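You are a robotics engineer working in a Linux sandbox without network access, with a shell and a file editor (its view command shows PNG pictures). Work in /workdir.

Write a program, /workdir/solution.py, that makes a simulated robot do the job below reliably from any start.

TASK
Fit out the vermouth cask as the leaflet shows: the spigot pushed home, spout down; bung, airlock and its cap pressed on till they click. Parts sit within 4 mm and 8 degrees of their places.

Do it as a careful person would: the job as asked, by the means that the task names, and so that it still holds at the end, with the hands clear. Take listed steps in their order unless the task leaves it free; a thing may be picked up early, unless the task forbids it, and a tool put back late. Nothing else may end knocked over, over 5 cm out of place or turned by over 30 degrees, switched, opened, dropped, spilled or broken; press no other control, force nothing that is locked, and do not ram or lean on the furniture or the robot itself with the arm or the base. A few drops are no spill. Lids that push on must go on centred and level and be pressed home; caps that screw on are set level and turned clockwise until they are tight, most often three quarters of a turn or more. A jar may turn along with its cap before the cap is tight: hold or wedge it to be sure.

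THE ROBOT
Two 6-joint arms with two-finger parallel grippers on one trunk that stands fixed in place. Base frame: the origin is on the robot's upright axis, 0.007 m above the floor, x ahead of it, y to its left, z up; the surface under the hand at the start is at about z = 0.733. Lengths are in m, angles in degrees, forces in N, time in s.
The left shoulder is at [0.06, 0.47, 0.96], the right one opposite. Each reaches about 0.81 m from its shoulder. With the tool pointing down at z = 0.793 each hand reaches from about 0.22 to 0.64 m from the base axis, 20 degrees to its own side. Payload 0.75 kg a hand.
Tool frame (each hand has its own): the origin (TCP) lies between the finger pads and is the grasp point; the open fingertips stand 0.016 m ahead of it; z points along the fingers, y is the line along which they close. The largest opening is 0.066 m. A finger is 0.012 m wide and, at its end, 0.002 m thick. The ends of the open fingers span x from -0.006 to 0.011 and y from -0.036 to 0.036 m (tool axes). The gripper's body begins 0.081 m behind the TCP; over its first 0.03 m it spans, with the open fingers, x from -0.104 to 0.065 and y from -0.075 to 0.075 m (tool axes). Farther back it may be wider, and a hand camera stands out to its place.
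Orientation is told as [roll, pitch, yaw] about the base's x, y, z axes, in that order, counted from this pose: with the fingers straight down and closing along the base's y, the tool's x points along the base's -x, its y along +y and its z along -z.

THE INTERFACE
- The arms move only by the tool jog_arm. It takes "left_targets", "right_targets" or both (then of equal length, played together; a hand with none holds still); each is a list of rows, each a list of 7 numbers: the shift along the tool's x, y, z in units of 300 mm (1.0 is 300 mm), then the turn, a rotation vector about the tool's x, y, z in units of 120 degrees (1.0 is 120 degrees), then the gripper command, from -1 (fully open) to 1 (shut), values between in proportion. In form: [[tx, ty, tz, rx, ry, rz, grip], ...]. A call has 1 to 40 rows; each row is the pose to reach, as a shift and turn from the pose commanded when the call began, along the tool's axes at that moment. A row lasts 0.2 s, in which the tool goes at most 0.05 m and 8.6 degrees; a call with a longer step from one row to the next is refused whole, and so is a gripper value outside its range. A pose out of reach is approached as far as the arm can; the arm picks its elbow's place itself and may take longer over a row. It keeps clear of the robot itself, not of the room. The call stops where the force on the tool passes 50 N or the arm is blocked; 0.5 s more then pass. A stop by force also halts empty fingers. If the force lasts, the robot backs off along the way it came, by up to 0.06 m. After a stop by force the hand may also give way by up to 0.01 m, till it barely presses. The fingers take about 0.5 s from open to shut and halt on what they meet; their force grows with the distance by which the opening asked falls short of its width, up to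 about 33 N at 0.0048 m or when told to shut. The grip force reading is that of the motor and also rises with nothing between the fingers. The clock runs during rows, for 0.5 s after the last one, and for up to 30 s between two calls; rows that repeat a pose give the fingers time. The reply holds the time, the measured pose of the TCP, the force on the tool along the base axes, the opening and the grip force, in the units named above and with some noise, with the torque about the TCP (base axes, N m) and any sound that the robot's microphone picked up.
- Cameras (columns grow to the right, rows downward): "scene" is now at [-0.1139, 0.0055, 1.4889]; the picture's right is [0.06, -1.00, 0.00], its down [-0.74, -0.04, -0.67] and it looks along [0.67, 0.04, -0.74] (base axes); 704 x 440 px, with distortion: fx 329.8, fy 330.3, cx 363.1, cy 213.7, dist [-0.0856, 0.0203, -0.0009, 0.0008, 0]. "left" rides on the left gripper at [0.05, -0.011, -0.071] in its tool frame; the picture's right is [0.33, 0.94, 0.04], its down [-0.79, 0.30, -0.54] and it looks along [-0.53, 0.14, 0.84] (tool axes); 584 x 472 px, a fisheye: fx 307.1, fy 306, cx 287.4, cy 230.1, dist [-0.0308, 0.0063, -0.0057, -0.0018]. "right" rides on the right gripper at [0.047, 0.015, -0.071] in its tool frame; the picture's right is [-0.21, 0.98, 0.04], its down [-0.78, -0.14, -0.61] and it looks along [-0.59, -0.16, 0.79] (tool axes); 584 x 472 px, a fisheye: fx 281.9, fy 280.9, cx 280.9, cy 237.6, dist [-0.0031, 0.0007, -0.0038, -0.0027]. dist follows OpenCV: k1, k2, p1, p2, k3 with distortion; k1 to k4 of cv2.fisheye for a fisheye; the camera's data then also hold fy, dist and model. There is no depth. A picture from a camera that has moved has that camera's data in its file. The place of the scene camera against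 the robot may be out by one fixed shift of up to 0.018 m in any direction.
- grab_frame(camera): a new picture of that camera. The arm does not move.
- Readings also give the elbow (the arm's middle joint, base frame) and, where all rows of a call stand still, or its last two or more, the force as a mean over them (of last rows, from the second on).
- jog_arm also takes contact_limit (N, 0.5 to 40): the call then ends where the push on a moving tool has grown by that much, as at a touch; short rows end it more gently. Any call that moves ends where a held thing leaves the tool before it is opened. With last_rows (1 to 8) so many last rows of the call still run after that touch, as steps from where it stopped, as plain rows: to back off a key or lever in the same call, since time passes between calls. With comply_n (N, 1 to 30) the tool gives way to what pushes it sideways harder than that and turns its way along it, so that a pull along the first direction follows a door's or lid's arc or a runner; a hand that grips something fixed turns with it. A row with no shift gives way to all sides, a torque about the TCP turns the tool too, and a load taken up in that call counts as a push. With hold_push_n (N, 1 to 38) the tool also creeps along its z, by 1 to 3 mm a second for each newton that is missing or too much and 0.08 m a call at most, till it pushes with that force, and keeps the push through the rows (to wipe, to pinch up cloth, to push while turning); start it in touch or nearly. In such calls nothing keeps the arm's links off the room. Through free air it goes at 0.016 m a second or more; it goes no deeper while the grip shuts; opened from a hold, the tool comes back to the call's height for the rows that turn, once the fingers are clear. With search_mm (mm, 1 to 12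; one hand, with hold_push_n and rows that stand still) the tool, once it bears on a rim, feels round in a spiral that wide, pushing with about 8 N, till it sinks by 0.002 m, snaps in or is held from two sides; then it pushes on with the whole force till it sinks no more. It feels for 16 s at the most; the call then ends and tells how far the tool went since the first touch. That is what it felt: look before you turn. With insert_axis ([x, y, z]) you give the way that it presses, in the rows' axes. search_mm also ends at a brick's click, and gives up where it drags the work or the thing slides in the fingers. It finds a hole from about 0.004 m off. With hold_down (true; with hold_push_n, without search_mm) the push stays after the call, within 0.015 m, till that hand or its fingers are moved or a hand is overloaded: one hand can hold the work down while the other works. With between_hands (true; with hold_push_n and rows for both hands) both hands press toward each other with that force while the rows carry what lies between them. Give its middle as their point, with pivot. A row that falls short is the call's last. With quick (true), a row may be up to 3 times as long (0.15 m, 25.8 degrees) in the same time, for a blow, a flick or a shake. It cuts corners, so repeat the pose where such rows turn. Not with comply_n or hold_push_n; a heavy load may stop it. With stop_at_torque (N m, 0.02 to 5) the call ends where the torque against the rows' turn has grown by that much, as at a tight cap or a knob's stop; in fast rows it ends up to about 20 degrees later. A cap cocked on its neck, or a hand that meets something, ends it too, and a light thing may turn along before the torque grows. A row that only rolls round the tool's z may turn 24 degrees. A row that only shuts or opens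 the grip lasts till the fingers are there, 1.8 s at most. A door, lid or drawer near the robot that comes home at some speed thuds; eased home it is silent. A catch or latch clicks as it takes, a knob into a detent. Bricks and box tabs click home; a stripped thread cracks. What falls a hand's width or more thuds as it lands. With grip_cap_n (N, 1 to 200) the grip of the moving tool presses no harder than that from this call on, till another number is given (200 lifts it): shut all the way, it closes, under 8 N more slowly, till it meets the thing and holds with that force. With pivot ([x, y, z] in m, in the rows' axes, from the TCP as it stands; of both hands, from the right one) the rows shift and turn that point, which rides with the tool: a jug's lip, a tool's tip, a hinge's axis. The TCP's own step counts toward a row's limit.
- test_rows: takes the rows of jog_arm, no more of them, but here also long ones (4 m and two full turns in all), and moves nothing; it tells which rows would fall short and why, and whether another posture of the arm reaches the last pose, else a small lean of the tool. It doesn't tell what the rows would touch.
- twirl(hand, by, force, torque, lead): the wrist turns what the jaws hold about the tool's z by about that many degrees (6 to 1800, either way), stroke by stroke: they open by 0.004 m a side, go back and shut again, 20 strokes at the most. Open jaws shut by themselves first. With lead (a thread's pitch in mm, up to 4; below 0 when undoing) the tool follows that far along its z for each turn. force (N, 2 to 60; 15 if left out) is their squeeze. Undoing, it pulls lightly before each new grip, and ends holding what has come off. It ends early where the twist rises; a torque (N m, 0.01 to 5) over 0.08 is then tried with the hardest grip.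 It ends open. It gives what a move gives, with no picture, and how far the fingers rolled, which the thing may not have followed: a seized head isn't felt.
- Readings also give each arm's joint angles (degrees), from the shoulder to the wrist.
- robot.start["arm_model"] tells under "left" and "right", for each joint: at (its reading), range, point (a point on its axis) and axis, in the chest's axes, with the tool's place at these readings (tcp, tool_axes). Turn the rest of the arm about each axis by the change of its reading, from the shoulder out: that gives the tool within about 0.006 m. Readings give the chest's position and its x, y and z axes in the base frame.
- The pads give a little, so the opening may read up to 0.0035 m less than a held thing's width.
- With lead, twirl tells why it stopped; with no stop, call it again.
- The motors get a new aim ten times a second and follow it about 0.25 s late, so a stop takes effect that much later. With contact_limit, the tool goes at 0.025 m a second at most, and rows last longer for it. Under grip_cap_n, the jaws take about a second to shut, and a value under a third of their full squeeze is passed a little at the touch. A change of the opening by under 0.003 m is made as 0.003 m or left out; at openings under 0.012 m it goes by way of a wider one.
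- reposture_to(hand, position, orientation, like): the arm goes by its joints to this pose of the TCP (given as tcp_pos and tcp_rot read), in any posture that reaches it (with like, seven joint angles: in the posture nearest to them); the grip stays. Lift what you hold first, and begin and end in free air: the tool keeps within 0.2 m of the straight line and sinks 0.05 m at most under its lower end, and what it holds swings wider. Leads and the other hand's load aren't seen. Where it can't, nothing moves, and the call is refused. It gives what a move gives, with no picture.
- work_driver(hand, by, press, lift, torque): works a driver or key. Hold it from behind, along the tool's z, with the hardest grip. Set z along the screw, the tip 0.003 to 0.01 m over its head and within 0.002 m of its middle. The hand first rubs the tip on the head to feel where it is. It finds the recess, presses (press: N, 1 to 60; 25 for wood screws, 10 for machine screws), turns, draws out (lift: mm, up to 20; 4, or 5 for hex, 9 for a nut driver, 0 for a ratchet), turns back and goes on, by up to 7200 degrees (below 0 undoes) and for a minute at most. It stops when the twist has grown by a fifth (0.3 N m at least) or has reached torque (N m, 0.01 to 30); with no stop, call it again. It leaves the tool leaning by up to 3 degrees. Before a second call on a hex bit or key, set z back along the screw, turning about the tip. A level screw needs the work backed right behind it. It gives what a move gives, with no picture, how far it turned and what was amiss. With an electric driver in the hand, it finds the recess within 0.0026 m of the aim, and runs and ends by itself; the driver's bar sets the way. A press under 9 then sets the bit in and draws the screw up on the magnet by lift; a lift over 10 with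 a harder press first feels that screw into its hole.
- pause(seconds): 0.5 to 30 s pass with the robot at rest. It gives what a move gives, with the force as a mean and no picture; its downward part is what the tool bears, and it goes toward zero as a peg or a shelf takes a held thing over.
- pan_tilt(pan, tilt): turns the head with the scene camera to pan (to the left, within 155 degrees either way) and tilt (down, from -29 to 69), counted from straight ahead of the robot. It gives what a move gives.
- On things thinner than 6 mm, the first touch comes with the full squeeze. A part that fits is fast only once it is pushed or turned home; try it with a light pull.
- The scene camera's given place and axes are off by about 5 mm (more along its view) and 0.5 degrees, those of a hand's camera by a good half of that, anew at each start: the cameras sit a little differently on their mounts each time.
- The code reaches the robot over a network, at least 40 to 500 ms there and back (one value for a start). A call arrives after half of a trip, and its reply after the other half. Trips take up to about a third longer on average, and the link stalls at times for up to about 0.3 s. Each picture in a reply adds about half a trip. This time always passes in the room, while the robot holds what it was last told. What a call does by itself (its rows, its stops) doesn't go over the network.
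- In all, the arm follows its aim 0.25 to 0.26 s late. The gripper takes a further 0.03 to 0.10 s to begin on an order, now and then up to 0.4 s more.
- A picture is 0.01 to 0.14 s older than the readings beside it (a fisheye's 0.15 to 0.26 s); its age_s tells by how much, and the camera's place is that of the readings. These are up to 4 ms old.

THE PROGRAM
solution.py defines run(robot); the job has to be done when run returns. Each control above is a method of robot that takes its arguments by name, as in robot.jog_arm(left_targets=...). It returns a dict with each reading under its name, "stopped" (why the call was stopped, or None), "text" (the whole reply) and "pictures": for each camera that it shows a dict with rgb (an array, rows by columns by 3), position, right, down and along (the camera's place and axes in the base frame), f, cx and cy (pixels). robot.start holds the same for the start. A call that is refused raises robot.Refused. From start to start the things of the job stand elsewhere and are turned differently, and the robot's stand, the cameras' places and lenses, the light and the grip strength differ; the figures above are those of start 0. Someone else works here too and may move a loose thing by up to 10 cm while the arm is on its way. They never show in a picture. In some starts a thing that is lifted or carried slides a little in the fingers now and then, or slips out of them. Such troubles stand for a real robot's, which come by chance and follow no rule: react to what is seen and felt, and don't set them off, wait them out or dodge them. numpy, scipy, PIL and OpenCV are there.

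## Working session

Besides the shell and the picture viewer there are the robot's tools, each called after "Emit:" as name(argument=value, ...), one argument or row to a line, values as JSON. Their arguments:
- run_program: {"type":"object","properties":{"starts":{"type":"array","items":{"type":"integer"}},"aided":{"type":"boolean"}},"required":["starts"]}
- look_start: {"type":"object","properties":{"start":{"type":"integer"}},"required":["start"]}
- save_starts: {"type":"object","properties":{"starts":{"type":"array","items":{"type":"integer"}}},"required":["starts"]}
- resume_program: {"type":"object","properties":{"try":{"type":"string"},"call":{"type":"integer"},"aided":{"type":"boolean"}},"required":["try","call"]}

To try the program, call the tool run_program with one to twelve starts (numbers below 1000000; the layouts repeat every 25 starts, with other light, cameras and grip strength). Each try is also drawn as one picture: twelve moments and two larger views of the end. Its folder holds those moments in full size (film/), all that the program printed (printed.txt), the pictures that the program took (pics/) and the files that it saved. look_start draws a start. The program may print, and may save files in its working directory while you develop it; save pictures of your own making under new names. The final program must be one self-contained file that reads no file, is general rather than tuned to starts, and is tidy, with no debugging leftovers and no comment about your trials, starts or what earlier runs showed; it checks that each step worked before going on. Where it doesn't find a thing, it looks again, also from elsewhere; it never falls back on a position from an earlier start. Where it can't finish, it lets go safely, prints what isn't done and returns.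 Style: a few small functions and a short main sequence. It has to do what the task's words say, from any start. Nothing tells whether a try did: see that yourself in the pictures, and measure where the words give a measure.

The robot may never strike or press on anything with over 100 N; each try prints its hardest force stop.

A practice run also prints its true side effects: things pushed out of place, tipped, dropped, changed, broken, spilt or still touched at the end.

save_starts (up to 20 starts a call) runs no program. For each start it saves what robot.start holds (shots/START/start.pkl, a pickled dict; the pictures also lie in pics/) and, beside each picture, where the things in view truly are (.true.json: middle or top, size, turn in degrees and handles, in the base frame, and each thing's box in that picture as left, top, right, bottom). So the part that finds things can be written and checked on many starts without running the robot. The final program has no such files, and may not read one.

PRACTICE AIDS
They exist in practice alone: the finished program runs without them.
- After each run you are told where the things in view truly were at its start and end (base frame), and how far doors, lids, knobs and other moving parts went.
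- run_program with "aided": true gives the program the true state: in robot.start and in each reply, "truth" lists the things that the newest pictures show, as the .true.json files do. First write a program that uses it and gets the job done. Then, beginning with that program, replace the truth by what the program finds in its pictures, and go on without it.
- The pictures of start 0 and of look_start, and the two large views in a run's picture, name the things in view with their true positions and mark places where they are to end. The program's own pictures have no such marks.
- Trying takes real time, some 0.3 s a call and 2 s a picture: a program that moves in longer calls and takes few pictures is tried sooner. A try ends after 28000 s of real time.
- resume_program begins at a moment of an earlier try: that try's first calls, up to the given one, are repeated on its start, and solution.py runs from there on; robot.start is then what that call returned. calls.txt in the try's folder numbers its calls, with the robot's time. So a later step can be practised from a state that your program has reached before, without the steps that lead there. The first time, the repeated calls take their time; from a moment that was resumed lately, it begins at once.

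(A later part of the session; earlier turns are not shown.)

```bash
cd /workdir; cat src/70_scene.py src/80_skills.py
```

```text
# --------------------------------------------------------------------------- the scene

VIEWPOINTS = np.array([  # for the left hand: place, lean about x and y, and yaw; the right hand mirrors them
    (240, 300, 1060, 0, 15, -20), (220, 60, 1030, 0, 0, 0), (250, 120, 1050, -20, 15, 70), (420, 120, 1080, -10, 0, 50),
    (520, 260, 1080, 0, 0, -75), (500, 420, 1080, 15, -15, -150), (360, 500, 1080, -15, -25, -100),
    (280, 500, 1070, 25, 15, -10)])
PARKED = (260, 420, 1070, 0, 0, 0)
SOUGHT = {'block': (BLOCK, 'wood'), 'rest': (REST, 'dark'),
          **{name: (PARTS[name].shape, PARTS[name].colour) for name in sorted(PARTS, key='airlock'.__eq__)}}
SEEN, FAINT = .3, {'airlock': .2, 'float': .2}  # the share of its outline that a thing must show
LIMITS = np.array([9, 4, 8 * DEG, 7 * DEG])


class Scene:
    """The arms, where everything is, and which parts are fitted."""

    def __init__(self, robot):
        self.arms = [Arm(robot, 'left'), Arm(robot, 'right')]
        self.things, self.fitted, self.snapped, self.corrected, self.letdowns = {}, set(), set(), [], []
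        self.table_top, self.drawn_out = None, 0

    def around(self, thing=None):
        return [PLATFORM] + [other for other in self.things.values() or [UNSEEN] if other is not thing]

    def imagine(self, names, drawn_out=0):
        """The scene as it would be with these parts fitted and the cask so far in front of its place."""
        other, cask = copy(self), self.things['cask']
        other.things = {**self.things, 'cask': replace(cask, pose=cask.pose @ pose((self.drawn_out - drawn_out) * X))}
        for name in names:
            other.things[name] = replace(self.things[name], pose=other.seat(self.things[name]))
        return other

    def seat(self, thing):
        part = PARTS[thing.name]
        return self.things[part.host].pose @ pose(part.seat[:3, 3] * (thing.scale - 1)) @ part.seat

    def misfit(self, thing):
        """How far a part is from home: sideways, outward, in tilt and in roll."""
        off = twist(inv(nearest_alike(self.seat(thing), thing)) @ thing.pose)
        return np.array([norm(off[:2]), off[2], norm(off[3:5]), abs(off[5])])

    def in_seat(self, thing):
        part = PARTS.get(thing.name)
        return part and (np.abs(self.misfit(thing)) < [6, part.depth * thing.scale - 2, 25 * DEG, np.inf]).all()

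    def is_home(self, thing):
        """Half of the limits is aimed for; a part gets more of them once it is fitted, or as it is corrected."""
        share = min(.9, .5 + .06 * self.corrected.count(thing) + .15 * (thing in self.fitted))
        return thing in self.snapped if PARTS[thing.name].snaps else (np.abs(self.misfit(thing)) < share * LIMITS).all()

    def undone(self):
        return [name for name in PARTS if name not in self.things or not self.is_home(self.things[name])]

    def free_spots(self, thing):
        """Roomy places on the table, spread over the area where things stood."""
        spots = PLAN[::5, ::5].reshape(-1, 3) + self.things['table'].pose[:3, 3]
        spots = spots[(spots[:, :2] @ self.table_top[:, :2].T + self.table_top[:, 2]).max(1) < -thing.shape.radius]
        room = np.min([other.distance(spots + height * Z, 100) for other in self.around(thing) if other.name != 'table'
                       for height in (5, 50)], axis=0)
        while room.max() > thing.shape.radius + 10:
            yield spots[room.argmax()]
            room[norm(spots - spots[room.argmax()], axis=1) < 70] = 0

    def room_for_cask(self, drawn_out):
        cask = self.imagine([], drawn_out).things['cask']
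        others = [thing for thing in self.things.values() if thing.name in SOUGHT and thing not in self.fitted]
        return cask.place(BOARD)[:, 0].min() > 180 and all(cask.distance(other.place(other.shape.inside)).min() > 6 for other in others)

    def hover(self, arm, viewpoint):
        x, y, z, roll, pitch, yaw = viewpoint * np.tile([1, arm.sign], 3)
        tool = pose((x, y, z), (roll * DEG, pitch * DEG, 0)) @ spin(Z, yaw * DEG) @ FINGERS_DOWN
        if norm((tool - arm.tool)[:3, 3]) > 20:
            for posture in arm.postures(pose(np.outer(range(0, 100, 20), Z)) @ tool)[0]:
                if posture[2] > JOINT_RANGE[0, 2] and clearance(arm, posture[None], OPEN, self.around())[0] > 15:
                    return self.move(arm, posture)

    def move(self, arm, posture):
        arm.reset_aim()
        arm.follow(route(arm, posture, self.around(arm.load)))

    def travel(self, arm, posture):
        self.hover(self.arms[arm is self.arms[0]], PARKED)
        self.move(arm, posture)

    def survey(self, scatter):
        """Pictures from all over the table; with scatter, from fresh places."""
        views = []
        for arm, other in (self.arms, self.arms[::-1]):
            self.hover(other, PARKED)
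            for viewpoint in VIEWPOINTS:
                self.hover(arm, viewpoint + scatter * DICE.uniform(-1, 1, 6) * [15, 30, 0, 5, 5, 15])
                if arm.grip < OPEN:
                    arm.set_grip(OPEN)
                views.append(arm.look())
        return views

    def take_stock(self, scatter=True):
        """Look over the table and find everything that is not fitted yet."""
        views = self.survey(scatter)
        if self.things:
            self.update(self.things['cask'], find_cask(views).pose)
        else:
            self.get_bearings(views)
        cask = self.things['cask']
        self.update(cask, self.spot_cask(views))
        known = [PLATFORM, cask, self.things['leaflet'], *self.fitted]
        chart = Chart(views, cask.pose[2, 3], known)
        for name, (shape, colour) in SOUGHT.items():
            thing = self.things.get(name) or Thing(name, shape, np.eye(4), cask.scale)
            if thing not in known:
                best = best_views(thing, views, known)
                seated = name in self.things and self.in_seat(thing)
                met, place = self.search_seated(thing, best) if seated else search(thing, best, known, (2, 2, 1, 1, 1, 6))
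                if met < 1.6 * SEEN:
                    met, place = unless_clearly((met, place), find(thing, colour, chart, views, known))
                if met > FAINT.get(name, SEEN):
                    self.things[name], thing.pose = thing, place
                    chart.erase(thing)
                    known.append(thing)
                elif name in PARTS:
                    raise Setback(f'the {name} was not found')
        if self.table_top is None:
            corners = np.concatenate([thing.place(thing.shape.corners) for thing in known[1:]])
            self.table_top = ConvexHull(corners[corners[:, 2] < cask.pose[2, 3] + 20, :2]).equations

    def get_bearings(self, views):
        """Calibrate the arms, and find the cask, the table under it and the leaflet."""
        calibrate(self.arms, views, np.geomspace(.08, .006, 10))
        spots = calibrate(self.arms, views, np.geomspace(.01, .003, 6))
        cask = find_cask(views)
        leaflet = find_leaflet(spots, views, cask)
        calibrate(self.arms, views, np.geomspace(.006, .003, 4), [cask, leaflet])
        self.things = {'cask': cask, 'leaflet': leaflet, 'table': Thing('table', TABLE, pose(cask.pose[2, 3] * Z))}

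    def riders(self, host):
        """The host and the parts that it carries."""
        found = [host]
        for thing in map(self.things.get, PARTS):
            if thing and self.in_seat(thing) and self.things[PARTS[thing.name].host] in found:
                found += [thing] * all(arm.load is not thing for arm in self.arms)
        return found

    def update(self, host, place):
        change = place @ inv(host.pose)
        for thing in self.riders(host):
            thing.pose = change @ thing.pose

    def spot_cask(self, views):
        """The pose of the cask in the views; its last one if they show too little of it."""
        cask, table = self.things['cask'], self.things['table'].pose
        level = table @ nudge(twist(inv(table) @ cask.pose) * [1, 1, 0, 0, 0, 1])
        met, place = search(replace(cask, pose=level), views, self.around(), (3, 3, .4, .2, .2, 1), tries=6)
        if met < SEEN and sum(len(scan_edges(cask, view, self.around(), table)[0]) for view in views) > 30:
            raise Setback('the cask is not where it was')
        return place if met > .45 else cask.pose

    def search_seated(self, thing, views):
        """Search for a part in its seat, where it is mostly right home but may have been jolted."""
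        sight = views, [other for other in self.around() if other not in self.riders(thing)]
        met, place = unless_clearly(search(thing, *sight, (1, 1, 2, 1.5, 1.5, 15), thing.pose, 12),
                                    search(thing, *sight, (3, 3, 4, 10, 10, 35), thing.pose, 30 * (thing.shape.turns < ROUND) + 2))
        off = twist(inv(self.seat(thing)) @ place)
        sunk = replace(thing, pose=self.seat(thing) @ nudge(off * [.5, .5, 0, 0, 0, 1]))
        return unless_clearly(search(sunk, *sight, (1, 1, .3, .7, .7, 3), sunk.pose, 6), (met * (off[2] > -2), place))

    def watch(self, view, thing):
        """Bring the pose of a part up to date, in the hand, in its seat or on the table."""
        if thing is view.arm.load:
            met, place = search_held(thing, view, self.around())
        elif self.in_seat(thing):
            met, place = self.search_seated(thing, [view])
        else:
            met, place = search_lying(thing, [view], self.around(), self.things['table'].pose[2, 3], (6, 6, 1, 1.5, 1.5, 8))
        if met < FAINT.get(thing.name, SEEN):
            self.fitted.discard(thing)
            raise Setback(f'the {thing.name} is not where it should be')
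        self.update(thing, place)
        if thing is view.arm.load:
            view.arm.grasp = inv(view.arm.tool) @ place
# ----------------------------------------------------------------------------- handling

def inspect(scene, arm, thing):
    """Look at a part at the cask, and at what it sits on unless that is fast."""
    view = arm.look()
    scene.update(scene.things['cask'], scene.spot_cask([view]))
    if thing.name == 'handle':
        scene.watch(view, scene.things['spigot'])
    scene.watch(view, thing)


def visit(scene, thing, stop):
    """Bring the open hand up to a part, and look at it from there."""
    stop.arm.set_grip(stop.width + PLAY)
    scene.travel(stop.arm, stop.backed_off)
    if scene.in_seat(thing):
        return inspect(scene, stop.arm, thing)
    view = stop.arm.look()
    scene.spot_cask([view])
    scene.watch(view, thing)


def take(scene, thing, stop):
    arm, tool = stop.arm, thing.pose @ stop.tool
    scene.fitted.discard(thing)
    arm.line(tool @ pose(-25 * Z))
    arm.settle(tool)
    if norm((arm.tool - tool)[:3, 3]) < 5:
        arm.set_grip(0)
    if not stop.width / 2 < arm.width < stop.width + 4:
        let_go(arm)
        raise Setback(f'the {arm.side} hand missed the {thing.name}')
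    arm.load, arm.grasp, arm.heard_click = thing, inv(arm.tool) @ thing.pose, False


def let_go(arm):
    arm.load = None
    arm.set_grip(arm.width + 4.5)
    arm.set_grip(arm.width + PLAY - 3)
    arm.line(arm.tool @ pose(-BACK_OFF * Z), 8)


def hold_at(arm, place):
    """The tool pose that brings the arm's load to a place."""
    return nearest_alike(place, arm.load) @ inv(arm.grasp)


def set_down(scene, thing, stop):
    arm = stop.arm
    scene.travel(arm, stop.lifted)
    with suppress(Setback):
        scene.watch(arm.look(), thing)
    arm.settle(hold_at(arm, pose(5 * Z) @ stop.place))
    arm.line(hold_at(arm, pose(-1 * Z) @ stop.place), 2)
    let_go(arm)
    scene.watch(arm.look(), thing)


def insert(scene, thing, stop):
    """Line a held part up with its seat by sight, ease it in and take it home."""
    arm, part, roll = stop.arm, PARTS[thing.name], inv(scene.seat(thing)) @ stop.place
    mouth = part.depth * thing.scale
    scene.travel(arm, stop.lifted)
    inspect(scene, arm, thing)
    for aside in (0 * X, 0 * X, 0 * X, X, Y, -X, -Y):
        arm.line(hold_at(arm, scene.seat(thing) @ roll @ pose(aside + (mouth + 7) * Z)), 5)
        inspect(scene, arm, thing)
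        arm.settle(hold_at(arm, scene.seat(thing) @ roll @ pose(aside + (mouth + 3) * Z)))
        arm.line(hold_at(arm, scene.seat(thing) @ roll @ pose(aside + max(mouth - 8, 1) * Z)), 2)
        if part.snaps and not scene.in_seat(thing):
            arm.push(-8 * Z, arm.grasp[:3, 3])
        inspect(scene, arm, thing)
        if scene.in_seat(thing):
            return push_home(scene, arm, scene.seat(thing) @ roll)
        if part.host in scene.undone():
            break
    raise Setback(f'the {thing.name} does not go in')


def press(scene, arm, direction):
    """Bear on the load harder and harder until it clicks."""
    with suppress(Setback):
        for force in range(6, 45, 6):
            if not arm.heard_click and scene.misfit(arm.load)[1] > -5:
                arm.push(force * direction, arm.grasp[:3, 3])
        arm.push(0 * direction)


def push_home(scene, arm, place):
    """Slide the load to its place, press it on if it is of that kind, let go and check it.

    The spigot shifts easily, so the handle serves to push it home once more."""
    thing, spigot = arm.load, scene.things['spigot']
    if PARTS[thing.name].snaps:
        arm.line(hold_at(arm, place), 3)
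        press(scene, arm, -place[:3, 2])
    else:
        place = place @ pose((-1.5 if thing is spigot else 1) * Z)
        arm.line(hold_at(arm, place), 3)
        if thing.name == 'handle':
            place = scene.seat(spigot) @ pose((-1.5, 0, -1.5)) @ inv(spigot.pose) @ place
            arm.line(hold_at(arm, place), 2)
            spigot.pose = scene.seat(spigot)
        arm.settle(hold_at(arm, place), 2)
    let_go(arm)
    if arm.heard_click and PARTS[thing.name].snaps:
        scene.snapped.add(thing)
    inspect(scene, arm, thing)
    if thing in scene.snapped:
        thing.pose = scene.seat(thing)


def carry(scene, thing, start, end, to_seat=False):
    """Take a part to its seat or to a place on the table; if that fails, put it back."""
    arm = start.arm
    try:
        visit(scene, thing, start)
        take(scene, thing, start)
        arm.line(pose(LIFT * Z) @ arm.tool)
        (insert if to_seat else set_down)(scene, thing, end)
    except Setback:
        scene.letdowns.append((thing, start.tool))
        if arm.load and arm.width > start.width / 2 and not scene.in_seat(thing):
            set_down(scene, thing, start)
        raise


def correct(scene, thing):
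    """Set right a part that is in its seat but not home; the spigot is taken by the handle once that is in."""
    held = scene.riders(thing)[-1] if thing.name == 'spigot' else thing
    start, end = plan_shift(scene, held, scene.seat(held), PARTS[held.name].snaps)
    aim = inv(scene.seat(held)) @ end.place
    visit(scene, held, start)
    if not scene.is_home(thing):
        scene.corrected.append(thing)
        take(scene, held, start)
        scene.watch(start.arm.look(), held)
        push_home(scene, start.arm, scene.seat(held) @ aim)


def slide_cask(scene, drawn_out):
    """By its collar, slide the bare cask to so far in front of its place."""
    cask = scene.things['cask']
    if drawn_out != scene.drawn_out and scene.room_for_cask(drawn_out):
        start, end = plan_shift(scene, cask, scene.imagine([], drawn_out).things['cask'].pose)
        visit(scene, cask, start)
        take(scene, cask, start)
        scene.drawn_out = drawn_out
        end.arm.line(pose(2 * Z) @ end.arm.tool)
        end.arm.line(hold_at(end.arm, pose(2 * Z) @ end.place), 3)
        end.arm.settle(hold_at(end.arm, end.place))
        let_go(end.arm)
        scene.update(cask, scene.spot_cask([end.arm.look()]))


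# ----------------------------------------------------------------------------- the job

def fit_parts(scene):
    """Work on the first part that is not home, until all are."""
    for _ in range(30):
        if not scene.undone():
            return
        thing = scene.things[scene.undone()[0]]
        if scene.in_seat(thing):
            correct(scene, thing)
        else:
            carry(scene, thing, *plan_carry(scene, thing))
        if scene.is_home(thing):
            scene.fitted.add(thing)
    raise Setback('the parts do not stay home')


def bring_out(scene):
    """Move parts into the open that the fitted cask would hem in; if need be, draw it forward meanwhile."""
    for count, name in enumerate(PARTS):
        thing, later = scene.things[name], scene.imagine(list(PARTS)[:count])
        cost = ease_of_taking(later, thing, 1)[0]
        if cost > 6:
            costs = {way: ease_of_taking(scene.imagine([], way), thing, 3)[0] + 2 * bool(way) + way / 20
                     for way in range(0, 91, 15) if not way or scene.room_for_cask(way)}
            if min(costs.values()) < cost - 1:
                slide_cask(scene, min(costs, key=costs.get))
                carry(scene, thing, *plan_aside(scene, thing, later))
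    slide_cask(scene, 0)


def assemble(scene):
    handle = scene.things['handle']
    if not scene.fitted:
        bring_out(scene)
    fit_parts(scene)
    visit(scene, handle, plan_shift(scene, handle, handle.pose)[0])
    fit_parts(scene)


def clear_hands(scene):
    for arm in scene.arms:
        with suppress(Setback):
            holding, arm.load = arm.load and arm.width > 3, None
            if holding:
                let_go(arm)
            scene.hover(arm, PARKED)


def run(robot):
    scene = Scene(robot)
    for attempt in range(12):
        try:
            scene.take_stock(scatter=attempt > 0)
            assemble(scene)
            break
        except Setback as reason:
            print('Looking again, because', reason)
        finally:
            clear_hands(scene)
    print('Not fitted: ' + ', '.join(scene.undone()) if scene.undone() else 'All parts are fitted.')
```

```bash
cd /workdir; cat src/10_geometry.py src/20_shapes.py src/25_parts.py src/30_arm.py
```

```text
"""Fit out the vermouth cask: drip cup, spigot, handle, bung, airlock, float and cap.

The hand cameras survey the table, which also calibrates both arms. Each part is then
found by its outline, carried (by way of the table where it must change hands or grip),
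fitted and checked by sight. Lengths are in mm, angles in radians, forces in N; poses
are 4 x 4 matrices in the base frame unless their name says otherwise.
"""
from contextlib import suppress
from copy import copy
from dataclasses import dataclass, replace
from itertools import combinations, product

import cv2
import numpy as np
from numpy.linalg import inv, norm
from scipy import ndimage, sparse
from scipy.spatial import ConvexHull
from scipy.spatial.transform import Rotation

DEG = np.pi / 180
X, Y, Z = np.eye(3)
DICE = np.random.default_rng(0)


class Setback(Exception):
    """A step did not come out as planned."""


# ---------------------------------------------------------------------------- geometry

def pose(shift=(0, 0, 0), turn=(0, 0, 0)):
    """Rigid transforms from shifts and rotation vectors."""
    shift, turn = np.broadcast_arrays(np.asarray(shift, float), np.asarray(turn, float))
    out = np.tile(np.eye(4), shift.shape[:-1] + (1, 1))
    matrices = Rotation.from_rotvec(turn.reshape(-1, 3).copy()).as_matrix()
    out[..., :3, :3] = matrices.reshape(turn.shape + (3,))
    out[..., :3, 3] = shift
    return out


def spin(axis, angles):
    return pose(turn=np.multiply.outer(angles, axis))


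def nudge(six):
    return pose(six[..., :3], six[..., 3:])


def twist(transform):
    """The shift and rotation vector of transforms, as six numbers each."""
    shift = transform[..., :3, 3]
    turn = Rotation.from_matrix(transform[..., :3, :3].reshape(-1, 3, 3)).as_rotvec()
    return np.concatenate([shift, turn.reshape(shift.shape)], -1)


def apply(transform, points):
    """Every one of the points under every one of the transforms."""
    points = np.asarray(points, float)
    if points.ndim == 1:
        return transform[..., :3, :3] @ points + transform[..., :3, 3]
    return points @ np.swapaxes(transform[..., :3, :3], -1, -2) + transform[..., None, :3, 3]


def unit(vectors):
    return vectors / (norm(vectors, axis=-1, keepdims=True) + 1e-12)


def skew(vectors):
    return np.cross(np.eye(3), vectors[..., None, :])


def glide(start, end, step):
    """Poses along the straight way from start to end, at most step apart."""
    way = twist(inv(start) @ end)
    count = int(max(norm(way[:3]), 150 * norm(way[3:])) / step) + 1
    return start @ nudge(np.linspace(0, way, count + 1)[1:])


# ------------------------------------------------------------------------------ shapes

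def lathe(*profile, axis=Z, at=(0, 0, 0)):
    """Corners of a convex turned solid, from (radius, height) pairs."""
    around = apply(spin(axis, np.arange(24) * 15 * DEG), np.roll(axis, 1))
    return np.concatenate([radius * around + height * axis for radius, height in profile]) + at


def box(*spans):
    return np.array(list(product(*spans)), float)


def rounded(corners, radius):
    """A box with its edges rounded off."""
    ball = apply(spin(Z, np.arange(15, 360, 30) * DEG), apply(spin(Y, np.arange(15, 180, 30) * DEG), 1.035 * Z)).reshape(-1, 3)
    return corners.mean(0) + np.sign(ball) * (np.ptp(corners, axis=0) / 2 - radius) + radius * ball


class Shape:
    """A union of convex solids, which looks alike in so many turns about its z axis.

    Solids given as clear do not hide what lies behind them."""

    def __init__(self, *solids, clear=(), turns=1):
        self.turns, self.alike = turns, spin(Z, np.arange(turns) * 2 * np.pi / turns)
        self.corners = np.concatenate([*solids, *clear])
        self.middle = (self.corners.min(0) + self.corners.max(0)) / 2
        self.radius = norm(self.corners - self.middle, axis=1).max()
        self.solids, edges = [], []
        for corners in (*solids, *clear):
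            hull, middle = ConvexHull(corners), corners.mean(0)
            radius = norm(corners - middle, axis=1).max()
            self.solids.append((middle, radius, np.unique(hull.equations.round(4), axis=0)))
            for face, corner in np.argwhere(hull.neighbors > np.arange(len(hull.neighbors))[:, None]):
                normals = hull.equations[[face, hull.neighbors[face, corner]], :3]
                start, end = corners[np.delete(hull.simplices[face], corner)]
                if normals[0] @ normals[1] < .9999:
                    count = int(norm(end - start) / np.clip(radius / 9, 3, 8)) + 1
                    edges += [(start + (end - start) * (k + .5) / count, unit(end - start), *normals)
                              for k in range(count)]
        self.opaque, self.edges = self.solids[:len(solids)], np.swapaxes(edges, 0, 1)
        points = DICE.uniform(self.corners.min(0), self.corners.max(0), (int(60 * self.radius), 3))
        self.inside = points[Thing('', self, np.eye(4)).distance(points) < 0]


@dataclass(eq=False)
class Thing:
    name: str
    shape: Shape
    pose: np.ndarray
    scale: float = 1

    def place(self, points):
        return apply(self.pose, np.asarray(points) * self.scale)

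    def local(self, points):
        return apply(inv(self.pose), points) / self.scale

    @property
    def middle(self):
        return self.place(self.shape.middle)

    def distance(self, points, far=60):
        """How far points lie outside the thing, up to far."""
        points = self.local(points)
        out = np.full(points.shape[:-1], float(far))
        close = norm(points - self.shape.middle, axis=-1) < self.shape.radius + far
        points, gaps = points[close], out[close]
        for middle, radius, planes in self.shape.solids:
            near = norm(points - middle, axis=1) - radius < gaps
            gaps[near] = np.minimum(gaps[near], (planes[:, :3] @ points[near].T + planes[:, 3:]).max(0) * self.scale)
        out[close] = gaps
        return out

    def hides(self, eye, points, margin):
        """Which of the points the thing, grown by margin, hides from the eye."""
        eye = self.local(eye)
        rays, hidden = self.local(points) - eye, np.zeros(len(points), bool)
        directions = unit(rays)
        for middle, radius, planes in self.shape.opaque:
            near = ~hidden & (norm(middle - eye) ** 2 - (directions @ (middle - eye)) ** 2 < (radius + margin) ** 2)
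            if near.any():
                rate = planes[:, :3] @ rays[near].T + 1e-9
                share = (margin - planes[:, :3] @ eye - planes[:, 3])[:, None] / rate
                hidden[near] = np.where(rate < 0, share, 0).max(0) < np.where(rate > 0, share, 1).min(0)
        return hidden

    def outline(self, eye):
        """Points and directions of the edges that show from the eye."""
        points, along, first, second = self.shape.edges
        to_eye = unit(self.local(eye) - points)
        facing = np.sort([(first * to_eye).sum(1), (second * to_eye).sum(1)], axis=0)
        shown = (facing[1] > 0) & ((facing[0] < 0) | ((first * second).sum(1) < .85))
        shown[shown] = ~self.hides(eye, self.place(points[shown]), -.15)
        return self.place(points[shown]), along[shown] @ self.pose[:3, :3].T


def staves(*profile):
    return lathe(*profile, axis=X, at=110.7 * Z)


def disc(radius, height, **place):
    return lathe((radius, height - .1), (radius, height), **place)


ROUND = 360
HOOPS = [(71.4, 34.9), (70, 48.1), (65.4, 75.9), (61.7, 92.8)]
BOARD = box((-184.8, 84.6), (-59.7, 59.7), (.5, 10))
CASK = Shape(staves((71.4, -34.9), (72.1, 0), (71.4, 34.9)),
             *[staves(*np.multiply(HOOPS[k:k + 2], (1, end))) for k in range(3) for end in (1, -1)],
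             *[box((54.2 * end, 69.6 * end), (-55, 55), (10, 62)) for end in (1, -1)],
             BOARD, lathe((19.1, 175), (19.1, 195)),
             clear=[disc(13.8, 195.1), disc(25, 15.8, at=-150 * X), disc(29, 15.5, at=-150 * X)])
BLOCK = Shape(box((-85, 85), (-40, 40), (0, 22)), turns=2)
REST = Shape(box((-60, 60), (-25, 25), (0, 7.3)),
             *[box(x, y, (7.3, top)) for x in ((-15.8, -8.2), (36.3, 43.9))
               for y, top in (((-20, 20), 31.2), ((-20, -11), 40.3), ((11, 20), 40.3))])
LEAFLET = Shape(np.r_[box((-212, 212), (0, 1), [4]), box((-212, 212), (153, 154), [268])],
                box((-212, 212), (1, 120), (0, 3)))
CUP = Shape(lathe((21.4, 0), (26, 26)), turns=ROUND)
SPIGOT = Shape(lathe((8.3, 0), (9.3, 25.4)), lathe((12.4, 25.4), (12.4, 33.4)), lathe((9.5, 33.4), (9.5, 80)),
               lathe((13.5, -10.6), (13.5, 14.2), axis=X, at=83.4 * Z), lathe((6.5, -10), (5, -29.6), axis=X, at=83.4 * Z),
               clear=[disc(6.8, 14.3, axis=X, at=83.4 * Z)])
HANDLE = Shape(lathe((5.1, 0), (5.1, 17.3)), lathe((8.8, 17.3), (8.8, 22.2)),
               rounded(box((-4.1, 4.1), (-16.8, 16.8), (22.5, 39.5)), 2.4), turns=2)
BUNG = Shape(lathe((11, 0), (12.2, 12)), lathe((17, 12), (17, 26)), clear=[disc(6, 26.1)], turns=ROUND)
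AIRLOCK = Shape(lathe((3.8, 0), (3.8, 16.5)), lathe((3.8, 15.5), (19, 23.5), (19, 66)), turns=ROUND)
FLOAT = Shape(lathe((12.5, 0), (12.5, 31.5), (4.4, 36.5)), lathe((4.4, 35.5), (4.4, 51.2)), turns=ROUND)
CAP = Shape(lathe((22.4, 0), (22.4, 10)), lathe((15.8, 10), (15.8, 25.4)), turns=ROUND)
PLATFORM = Thing('platform', Shape(box((-300, 178), (-620, 620), (0, 838))), np.eye(4))
UNSEEN = Thing('unseen', Shape(box((180, 1e3), (-1e3, 1e3), (0, 980)), box((560, 1e3), (-1e3, 1e3), (0, 1040))), np.eye(4))
TABLE = Shape(box((0, 1e3), (-1e3, 1e3), (-50, 0)))


@dataclass
class Part:
    """What a part looks like, and where and how it is fitted to its host."""
    shape: Shape
    colour: str
    host: str
    seat: np.ndarray        # its pose in the host's frame
    depth: float            # how far it goes in, along its own -z
    snaps: bool = False
    stands: bool = True


PARTS = {  # in the leaflet's order
    'cup': Part(CUP, 'red', 'cask', pose((-150, 0, 12)), 6),
    'spigot': Part(SPIGOT, 'wood', 'cask', pose((-67.2, 0, 79.6), -90 * DEG * Y), 25.5, stands=False),
    'handle': Part(HANDLE, 'dark', 'spigot', pose((-3.1, 0, 83.4), 90 * DEG * Y), 17.5),
    'bung': Part(BUNG, 'red', 'cask', pose(184.5 * Z), 10.5, snaps=True),
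    'airlock': Part(AIRLOCK, 'clear', 'bung', pose(9.6 * Z), 16.5, snaps=True, stands=False),
    'float': Part(FLOAT, 'yellow', 'airlock', pose(25.5 * Z), 41),
    'cap': Part(CAP, 'blue', 'airlock', pose(59 * Z), 7, snaps=True),
}
AROUND = np.arange(0, 360, 15) * DEG
ALONG_X, ALONG_Y = AROUND[6::12], AROUND[::12]
HOLDS = {  # heights at which a thing may be pinched, with its thickness there and the ways the jaws may close
    'cask': [(191.5, 38.2, ALONG_X)],
    'cup': [(18, 51, AROUND)],
    'spigot': [(50, 19, AROUND), (58, 19, AROUND)],
    'handle': [(33, 8.2, ALONG_X), (31, 33.6, ALONG_Y)],
    'bung': [(20, 34, AROUND), (22.5, 34, AROUND)],
    'airlock': [(38, 38, AROUND), (52, 38, AROUND)],
    'float': [(49, 9, AROUND), (24, 25, AROUND)],
    'cap': [(19, 31.6, AROUND), (22, 31.6, AROUND)],
}


def nearest_alike(place, thing):
    """Of the poses in which a thing at this place looks the same, the one nearest to its own."""
    turn, step = inv(place) @ thing.pose, 2 * np.pi / thing.shape.turns
    return place @ spin(Z, step * round(np.arctan2(turn[1, 0] - turn[0, 1], turn[0, 0] + turn[1, 1]) / step))


# -------------------------------------------------------------------------------- arms

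JOINT_AXES = np.array([Z, Y, Y, Z, Y, Z])
LINKS = np.array([0 * Z, 0 * Z, 59.55 * X + 300 * Z, 300 * Z, 0 * Z, 199.7 * Z])
JOINT_RANGE = np.array([[-172, -100, 22, -172, -101, -172], [172, 68, 174, 172, 122, 172]]) * DEG
STIFFNESS = np.array([43, 230, 280, 78, 90, 10]) * 1e3
WEIGHTS = [(1, (40, 0, 204), 8), (2, (0, 0, 188), 7), (5, (-10, 0, -130), 9)]
FINGERS_DOWN = spin(Y, np.pi)
OPEN, PINCH = 66, np.array([2.7, 0, 10.5])
FINGER = np.r_[box((-2, 7.5), (0, 2), [16.5]), box((-20, 22.5), [4], [-32]), box((-20, 21), [27.5], [-37]),
               box((-23, 29), (5, 26.5), [-70])]
FINGERS = {side: Shape(FINGER * [1, side, 1]) for side in (1, -1)}


def chain(base, joints):
    """The frame after each joint; the last one is the tool's."""
    frames = [base]
    for index, (link, axis) in enumerate(zip(LINKS, JOINT_AXES)):
        frames.append(frames[-1] @ pose(link, joints[..., index, None] * axis))
    return frames[1:]


class Arm:
    """One arm, in its true joint angles: the readings plus the calibrated offsets."""

    def __init__(self, robot, side):
        self.robot, self.side = robot, side
        self.sign = 1 if side == 'left' else -1
        self.shoulder = np.array([60, 470 * self.sign, 960.])
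        self.errors, self.heading, self.grip = np.zeros((3, 6)), np.zeros(6), OPEN
        self.load, self.grasp, self.heard_click = None, None, False
        self.read(robot.start)
        self.stated_mount = inv(self.stated) @ camera_pose(robot.start['pictures'][side])
        self.reset_aim()

    def tool_at(self, joints):
        return chain(self.base, joints)[-1]

    def stated_at(self, readings):
        return chain(pose(self.shoulder), readings)[-1]

    def postures(self, tool):
        """Both elbow-up joint solutions for tool poses; NaN where out of reach."""
        upper, lower, hand = norm(LINKS[[2, 3, 5]], axis=1)
        crank = np.arctan2(LINKS[2, 0], LINKS[2, 2])
        tool = inv(self.base) @ tool
        x, y, z = np.moveaxis(apply(tool, -hand * Z), -1, 0)
        cosine = (x * x + y * y + z * z - upper ** 2 - lower ** 2) / (2 * upper * lower)
        bend, waist = np.arccos(np.clip(cosine, -1, 1)), np.arctan2(y, x)
        lean = np.arctan2(np.hypot(x, y), z) - np.arctan2(lower * np.sin(bend), upper + lower * cosine)
        wrist = spin(Y, -lean - bend) @ spin(Z, -waist) @ tool
        both = np.array([np.stack([waist, lean - crank, bend + crank,
                                   np.arctan2(flip * wrist[..., 1, 2], flip * wrist[..., 0, 2]),
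                                   flip * np.arccos(np.clip(wrist[..., 2, 2], -1, 1)),
                                   np.arctan2(flip * wrist[..., 2, 1], -flip * wrist[..., 2, 0])], -1)
                         for flip in (1, -1)])
        return np.where(np.abs(cosine)[..., None] < 1, both, np.nan)

    def solve(self, tools):
        """Joint angles along a run of tool poses that begins near the present posture."""
        path = [self.joints]
        for options in np.swapaxes(self.postures(np.asarray(tools)), 0, 1):
            if np.isnan(options).any():
                raise Setback('the way is out of reach')
            path.append(options[norm(options - path[-1], axis=1).argmin()])
        return np.array(path[1:])

    def torques(self, joints, link, point, force):
        """The joint torques of a force that acts at a point of a link."""
        frames = np.array(chain(self.base, joints))
        axes = np.einsum('nij,nj->ni', frames[:, :3, :3], JOINT_AXES)
        levers = apply(frames[link], point) - frames[:, :3, 3]
        return np.cross(axes, levers) @ force * (np.arange(6) <= link)

    def lag(self, joints):
        """How far the aim must lead each joint against weight and friction."""
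        load = sum(self.torques(joints, link, point, -weight * Z) for link, point, weight in WEIGHTS) / 1e3
        friction = np.array([.15, .4, .38, .15, .2, .15]) + np.array([0, .1, 0, 0, 0, 0]) * np.abs(load)
        sag = np.array([0, .14, 0, 0, 0, 0]) + np.array([0, .16, .085, .7, .5, 0]) * load
        return (self.heading * friction - sag) * DEG

    @property
    def joints(self):
        return self.reading + self.offset

    @property
    def tool(self):
        return self.tool_at(self.joints)

    @property
    def mount(self):
        return self.stated_mount @ nudge(self.errors[2])

    @property
    def base(self):
        return pose(self.shoulder) @ nudge(self.errors[0])

    @property
    def offset(self):
        return self.errors[1]

    def ask(self, control, **arguments):
        try:
            reply = getattr(self.robot, control)(**arguments)
        except self.robot.Refused as reason:
            raise Setback(reason) from None
        self.heard_click |= any(line.startswith('heard') and ('snap' in line or 'click' in line)
                                for line in reply['text'].splitlines())
        return reply

    def read(self, reply):
        turn = Rotation.from_euler('xyz', reply[self.side + '_tcp_rot'], degrees=True).as_rotvec()
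        self.stated = pose(np.array(reply[self.side + '_tcp_pos']) * 1e3, turn) @ FINGERS_DOWN
        angles = np.array(reply[self.side + '_joint angles']) * DEG
        angles[::2] *= -self.sign
        self.reading = self.sharpen(np.delete(angles, 2), self.stated)
        self.width = reply[self.side + '_gripper_width'] * 1e3
        if self.load:
            self.load.pose = self.tool @ self.grasp

    def sharpen(self, joints, tool):
        """Refine rounded joint readings by the finer reading of the tool's pose."""
        here, scale = inv(self.stated_at(joints)), np.repeat([1, 1 / DEG], 3)
        slope = twist(here @ self.stated_at(joints + 1e-5 * np.eye(6))) * scale * 1e5
        return joints + np.linalg.solve(slope @ slope.T + np.eye(6) / DEG ** 2, slope @ (twist(here @ tool) * scale))

    def reset_aim(self):
        """Hold the present posture by an absolute command, so that the commanded pose is known."""
        self.heading = np.zeros(6)
        aim = self.aim_for(self.joints)
        tool, like = self.stated_at(aim), np.insert(aim, 2, 0) / DEG
        like[::2] *= -self.sign
        turn = Rotation.from_matrix((tool @ FINGERS_DOWN)[:3, :3]).as_euler('xyz', degrees=True)
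        self.read(self.ask('reposture_to', hand=self.side, position=(tool[:3, 3] / 1e3).tolist(),
                           orientation=turn.tolist(), like=like.tolist()))
        self.aim = aim

    def aim_for(self, joints, force=0 * Z, point=0 * Z):
        """The command that holds a posture while a point of the tool pushes with a force."""
        return joints - self.offset + self.lag(joints) + self.torques(joints, 5, point, force) / STIFFNESS

    def follow(self, path):
        """Move through joint postures."""
        aims, self.goal = [self.aim], self.joints
        for joints in path:
            self.heading = np.clip(self.heading + (joints - self.goal) / (.15 * DEG), -1, 1)
            aims += self.steps(aims[-1], self.aim_for(joints))
            self.goal = joints
        self.play(aims[1:])
        if norm((self.tool - self.tool_at(self.goal))[:3, 3]) > 25:
            self.reset_aim()
            raise Setback(f'the {self.side} arm fell short')

    def steps(self, start, end):
        """Aims from start to end, close enough together to be rows."""
        for count in range(1, 200):
            aims = np.linspace(start, end, count + 1)
            tools = self.stated_at(aims)
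            way = twist(inv(tools[:-1]) @ tools[1:])
            if norm(way[:, :3], axis=1).max() < 40 and norm(way[:, 3:], axis=1).max() < 8 * DEG \
                    and np.abs(end - start).max() < 10 * DEG * count:
                return list(aims[1:])

    def play(self, aims):
        """Send the arm through these aims, and let it come to rest."""
        aims = np.array(aims + aims[-1:] * 2)
        for batch in np.array_split(aims, len(aims) // 22 + 1):
            rows = twist(inv(self.stated_at(self.aim)) @ self.stated_at(batch)) / np.repeat([300, 120 * DEG], 3)
            rows = np.c_[rows, np.full(len(rows), 1 - 2 * self.grip / OPEN)]
            reply = self.ask('jog_arm', **{self.side + '_targets': rows.tolist()})
            self.read(reply)
            self.aim = self.reading if reply['stopped'] else batch[-1]
            if reply['stopped']:
                self.reset_aim()
                raise Setback(reply['stopped'])

    def line(self, tool, step=15):
        self.follow(self.solve(glide(self.tool, tool, step)))

    def settle(self, tool, within=1.5):
        """Go straight to a pose, and correct until the readings agree with it."""
        self.line(tool, 10)
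        for _ in range(3):
            if norm(twist(inv(tool) @ self.tool) * np.repeat([1, 40], 3)) < within:
                break
            self.line(tool)

    def push(self, force, point=0 * Z):
        """Bear with a force on whatever keeps this point of the tool from its last goal."""
        self.heading = np.zeros(6)
        self.play(self.steps(self.aim, self.aim_for(self.goal, force, point)))

    def set_grip(self, width):
        self.grip = min(width, OPEN)
        self.play([self.aim])

    def look(self):
        return View(self, self.ask('grab_frame', camera=self.side)['pictures'][self.side])


def camera_pose(picture):
    axes = np.array([picture['right'], picture['down'], picture['along']]).T
    return pose(np.array(picture['position']) * 1e3, Rotation.from_matrix(axes).as_rotvec())
```

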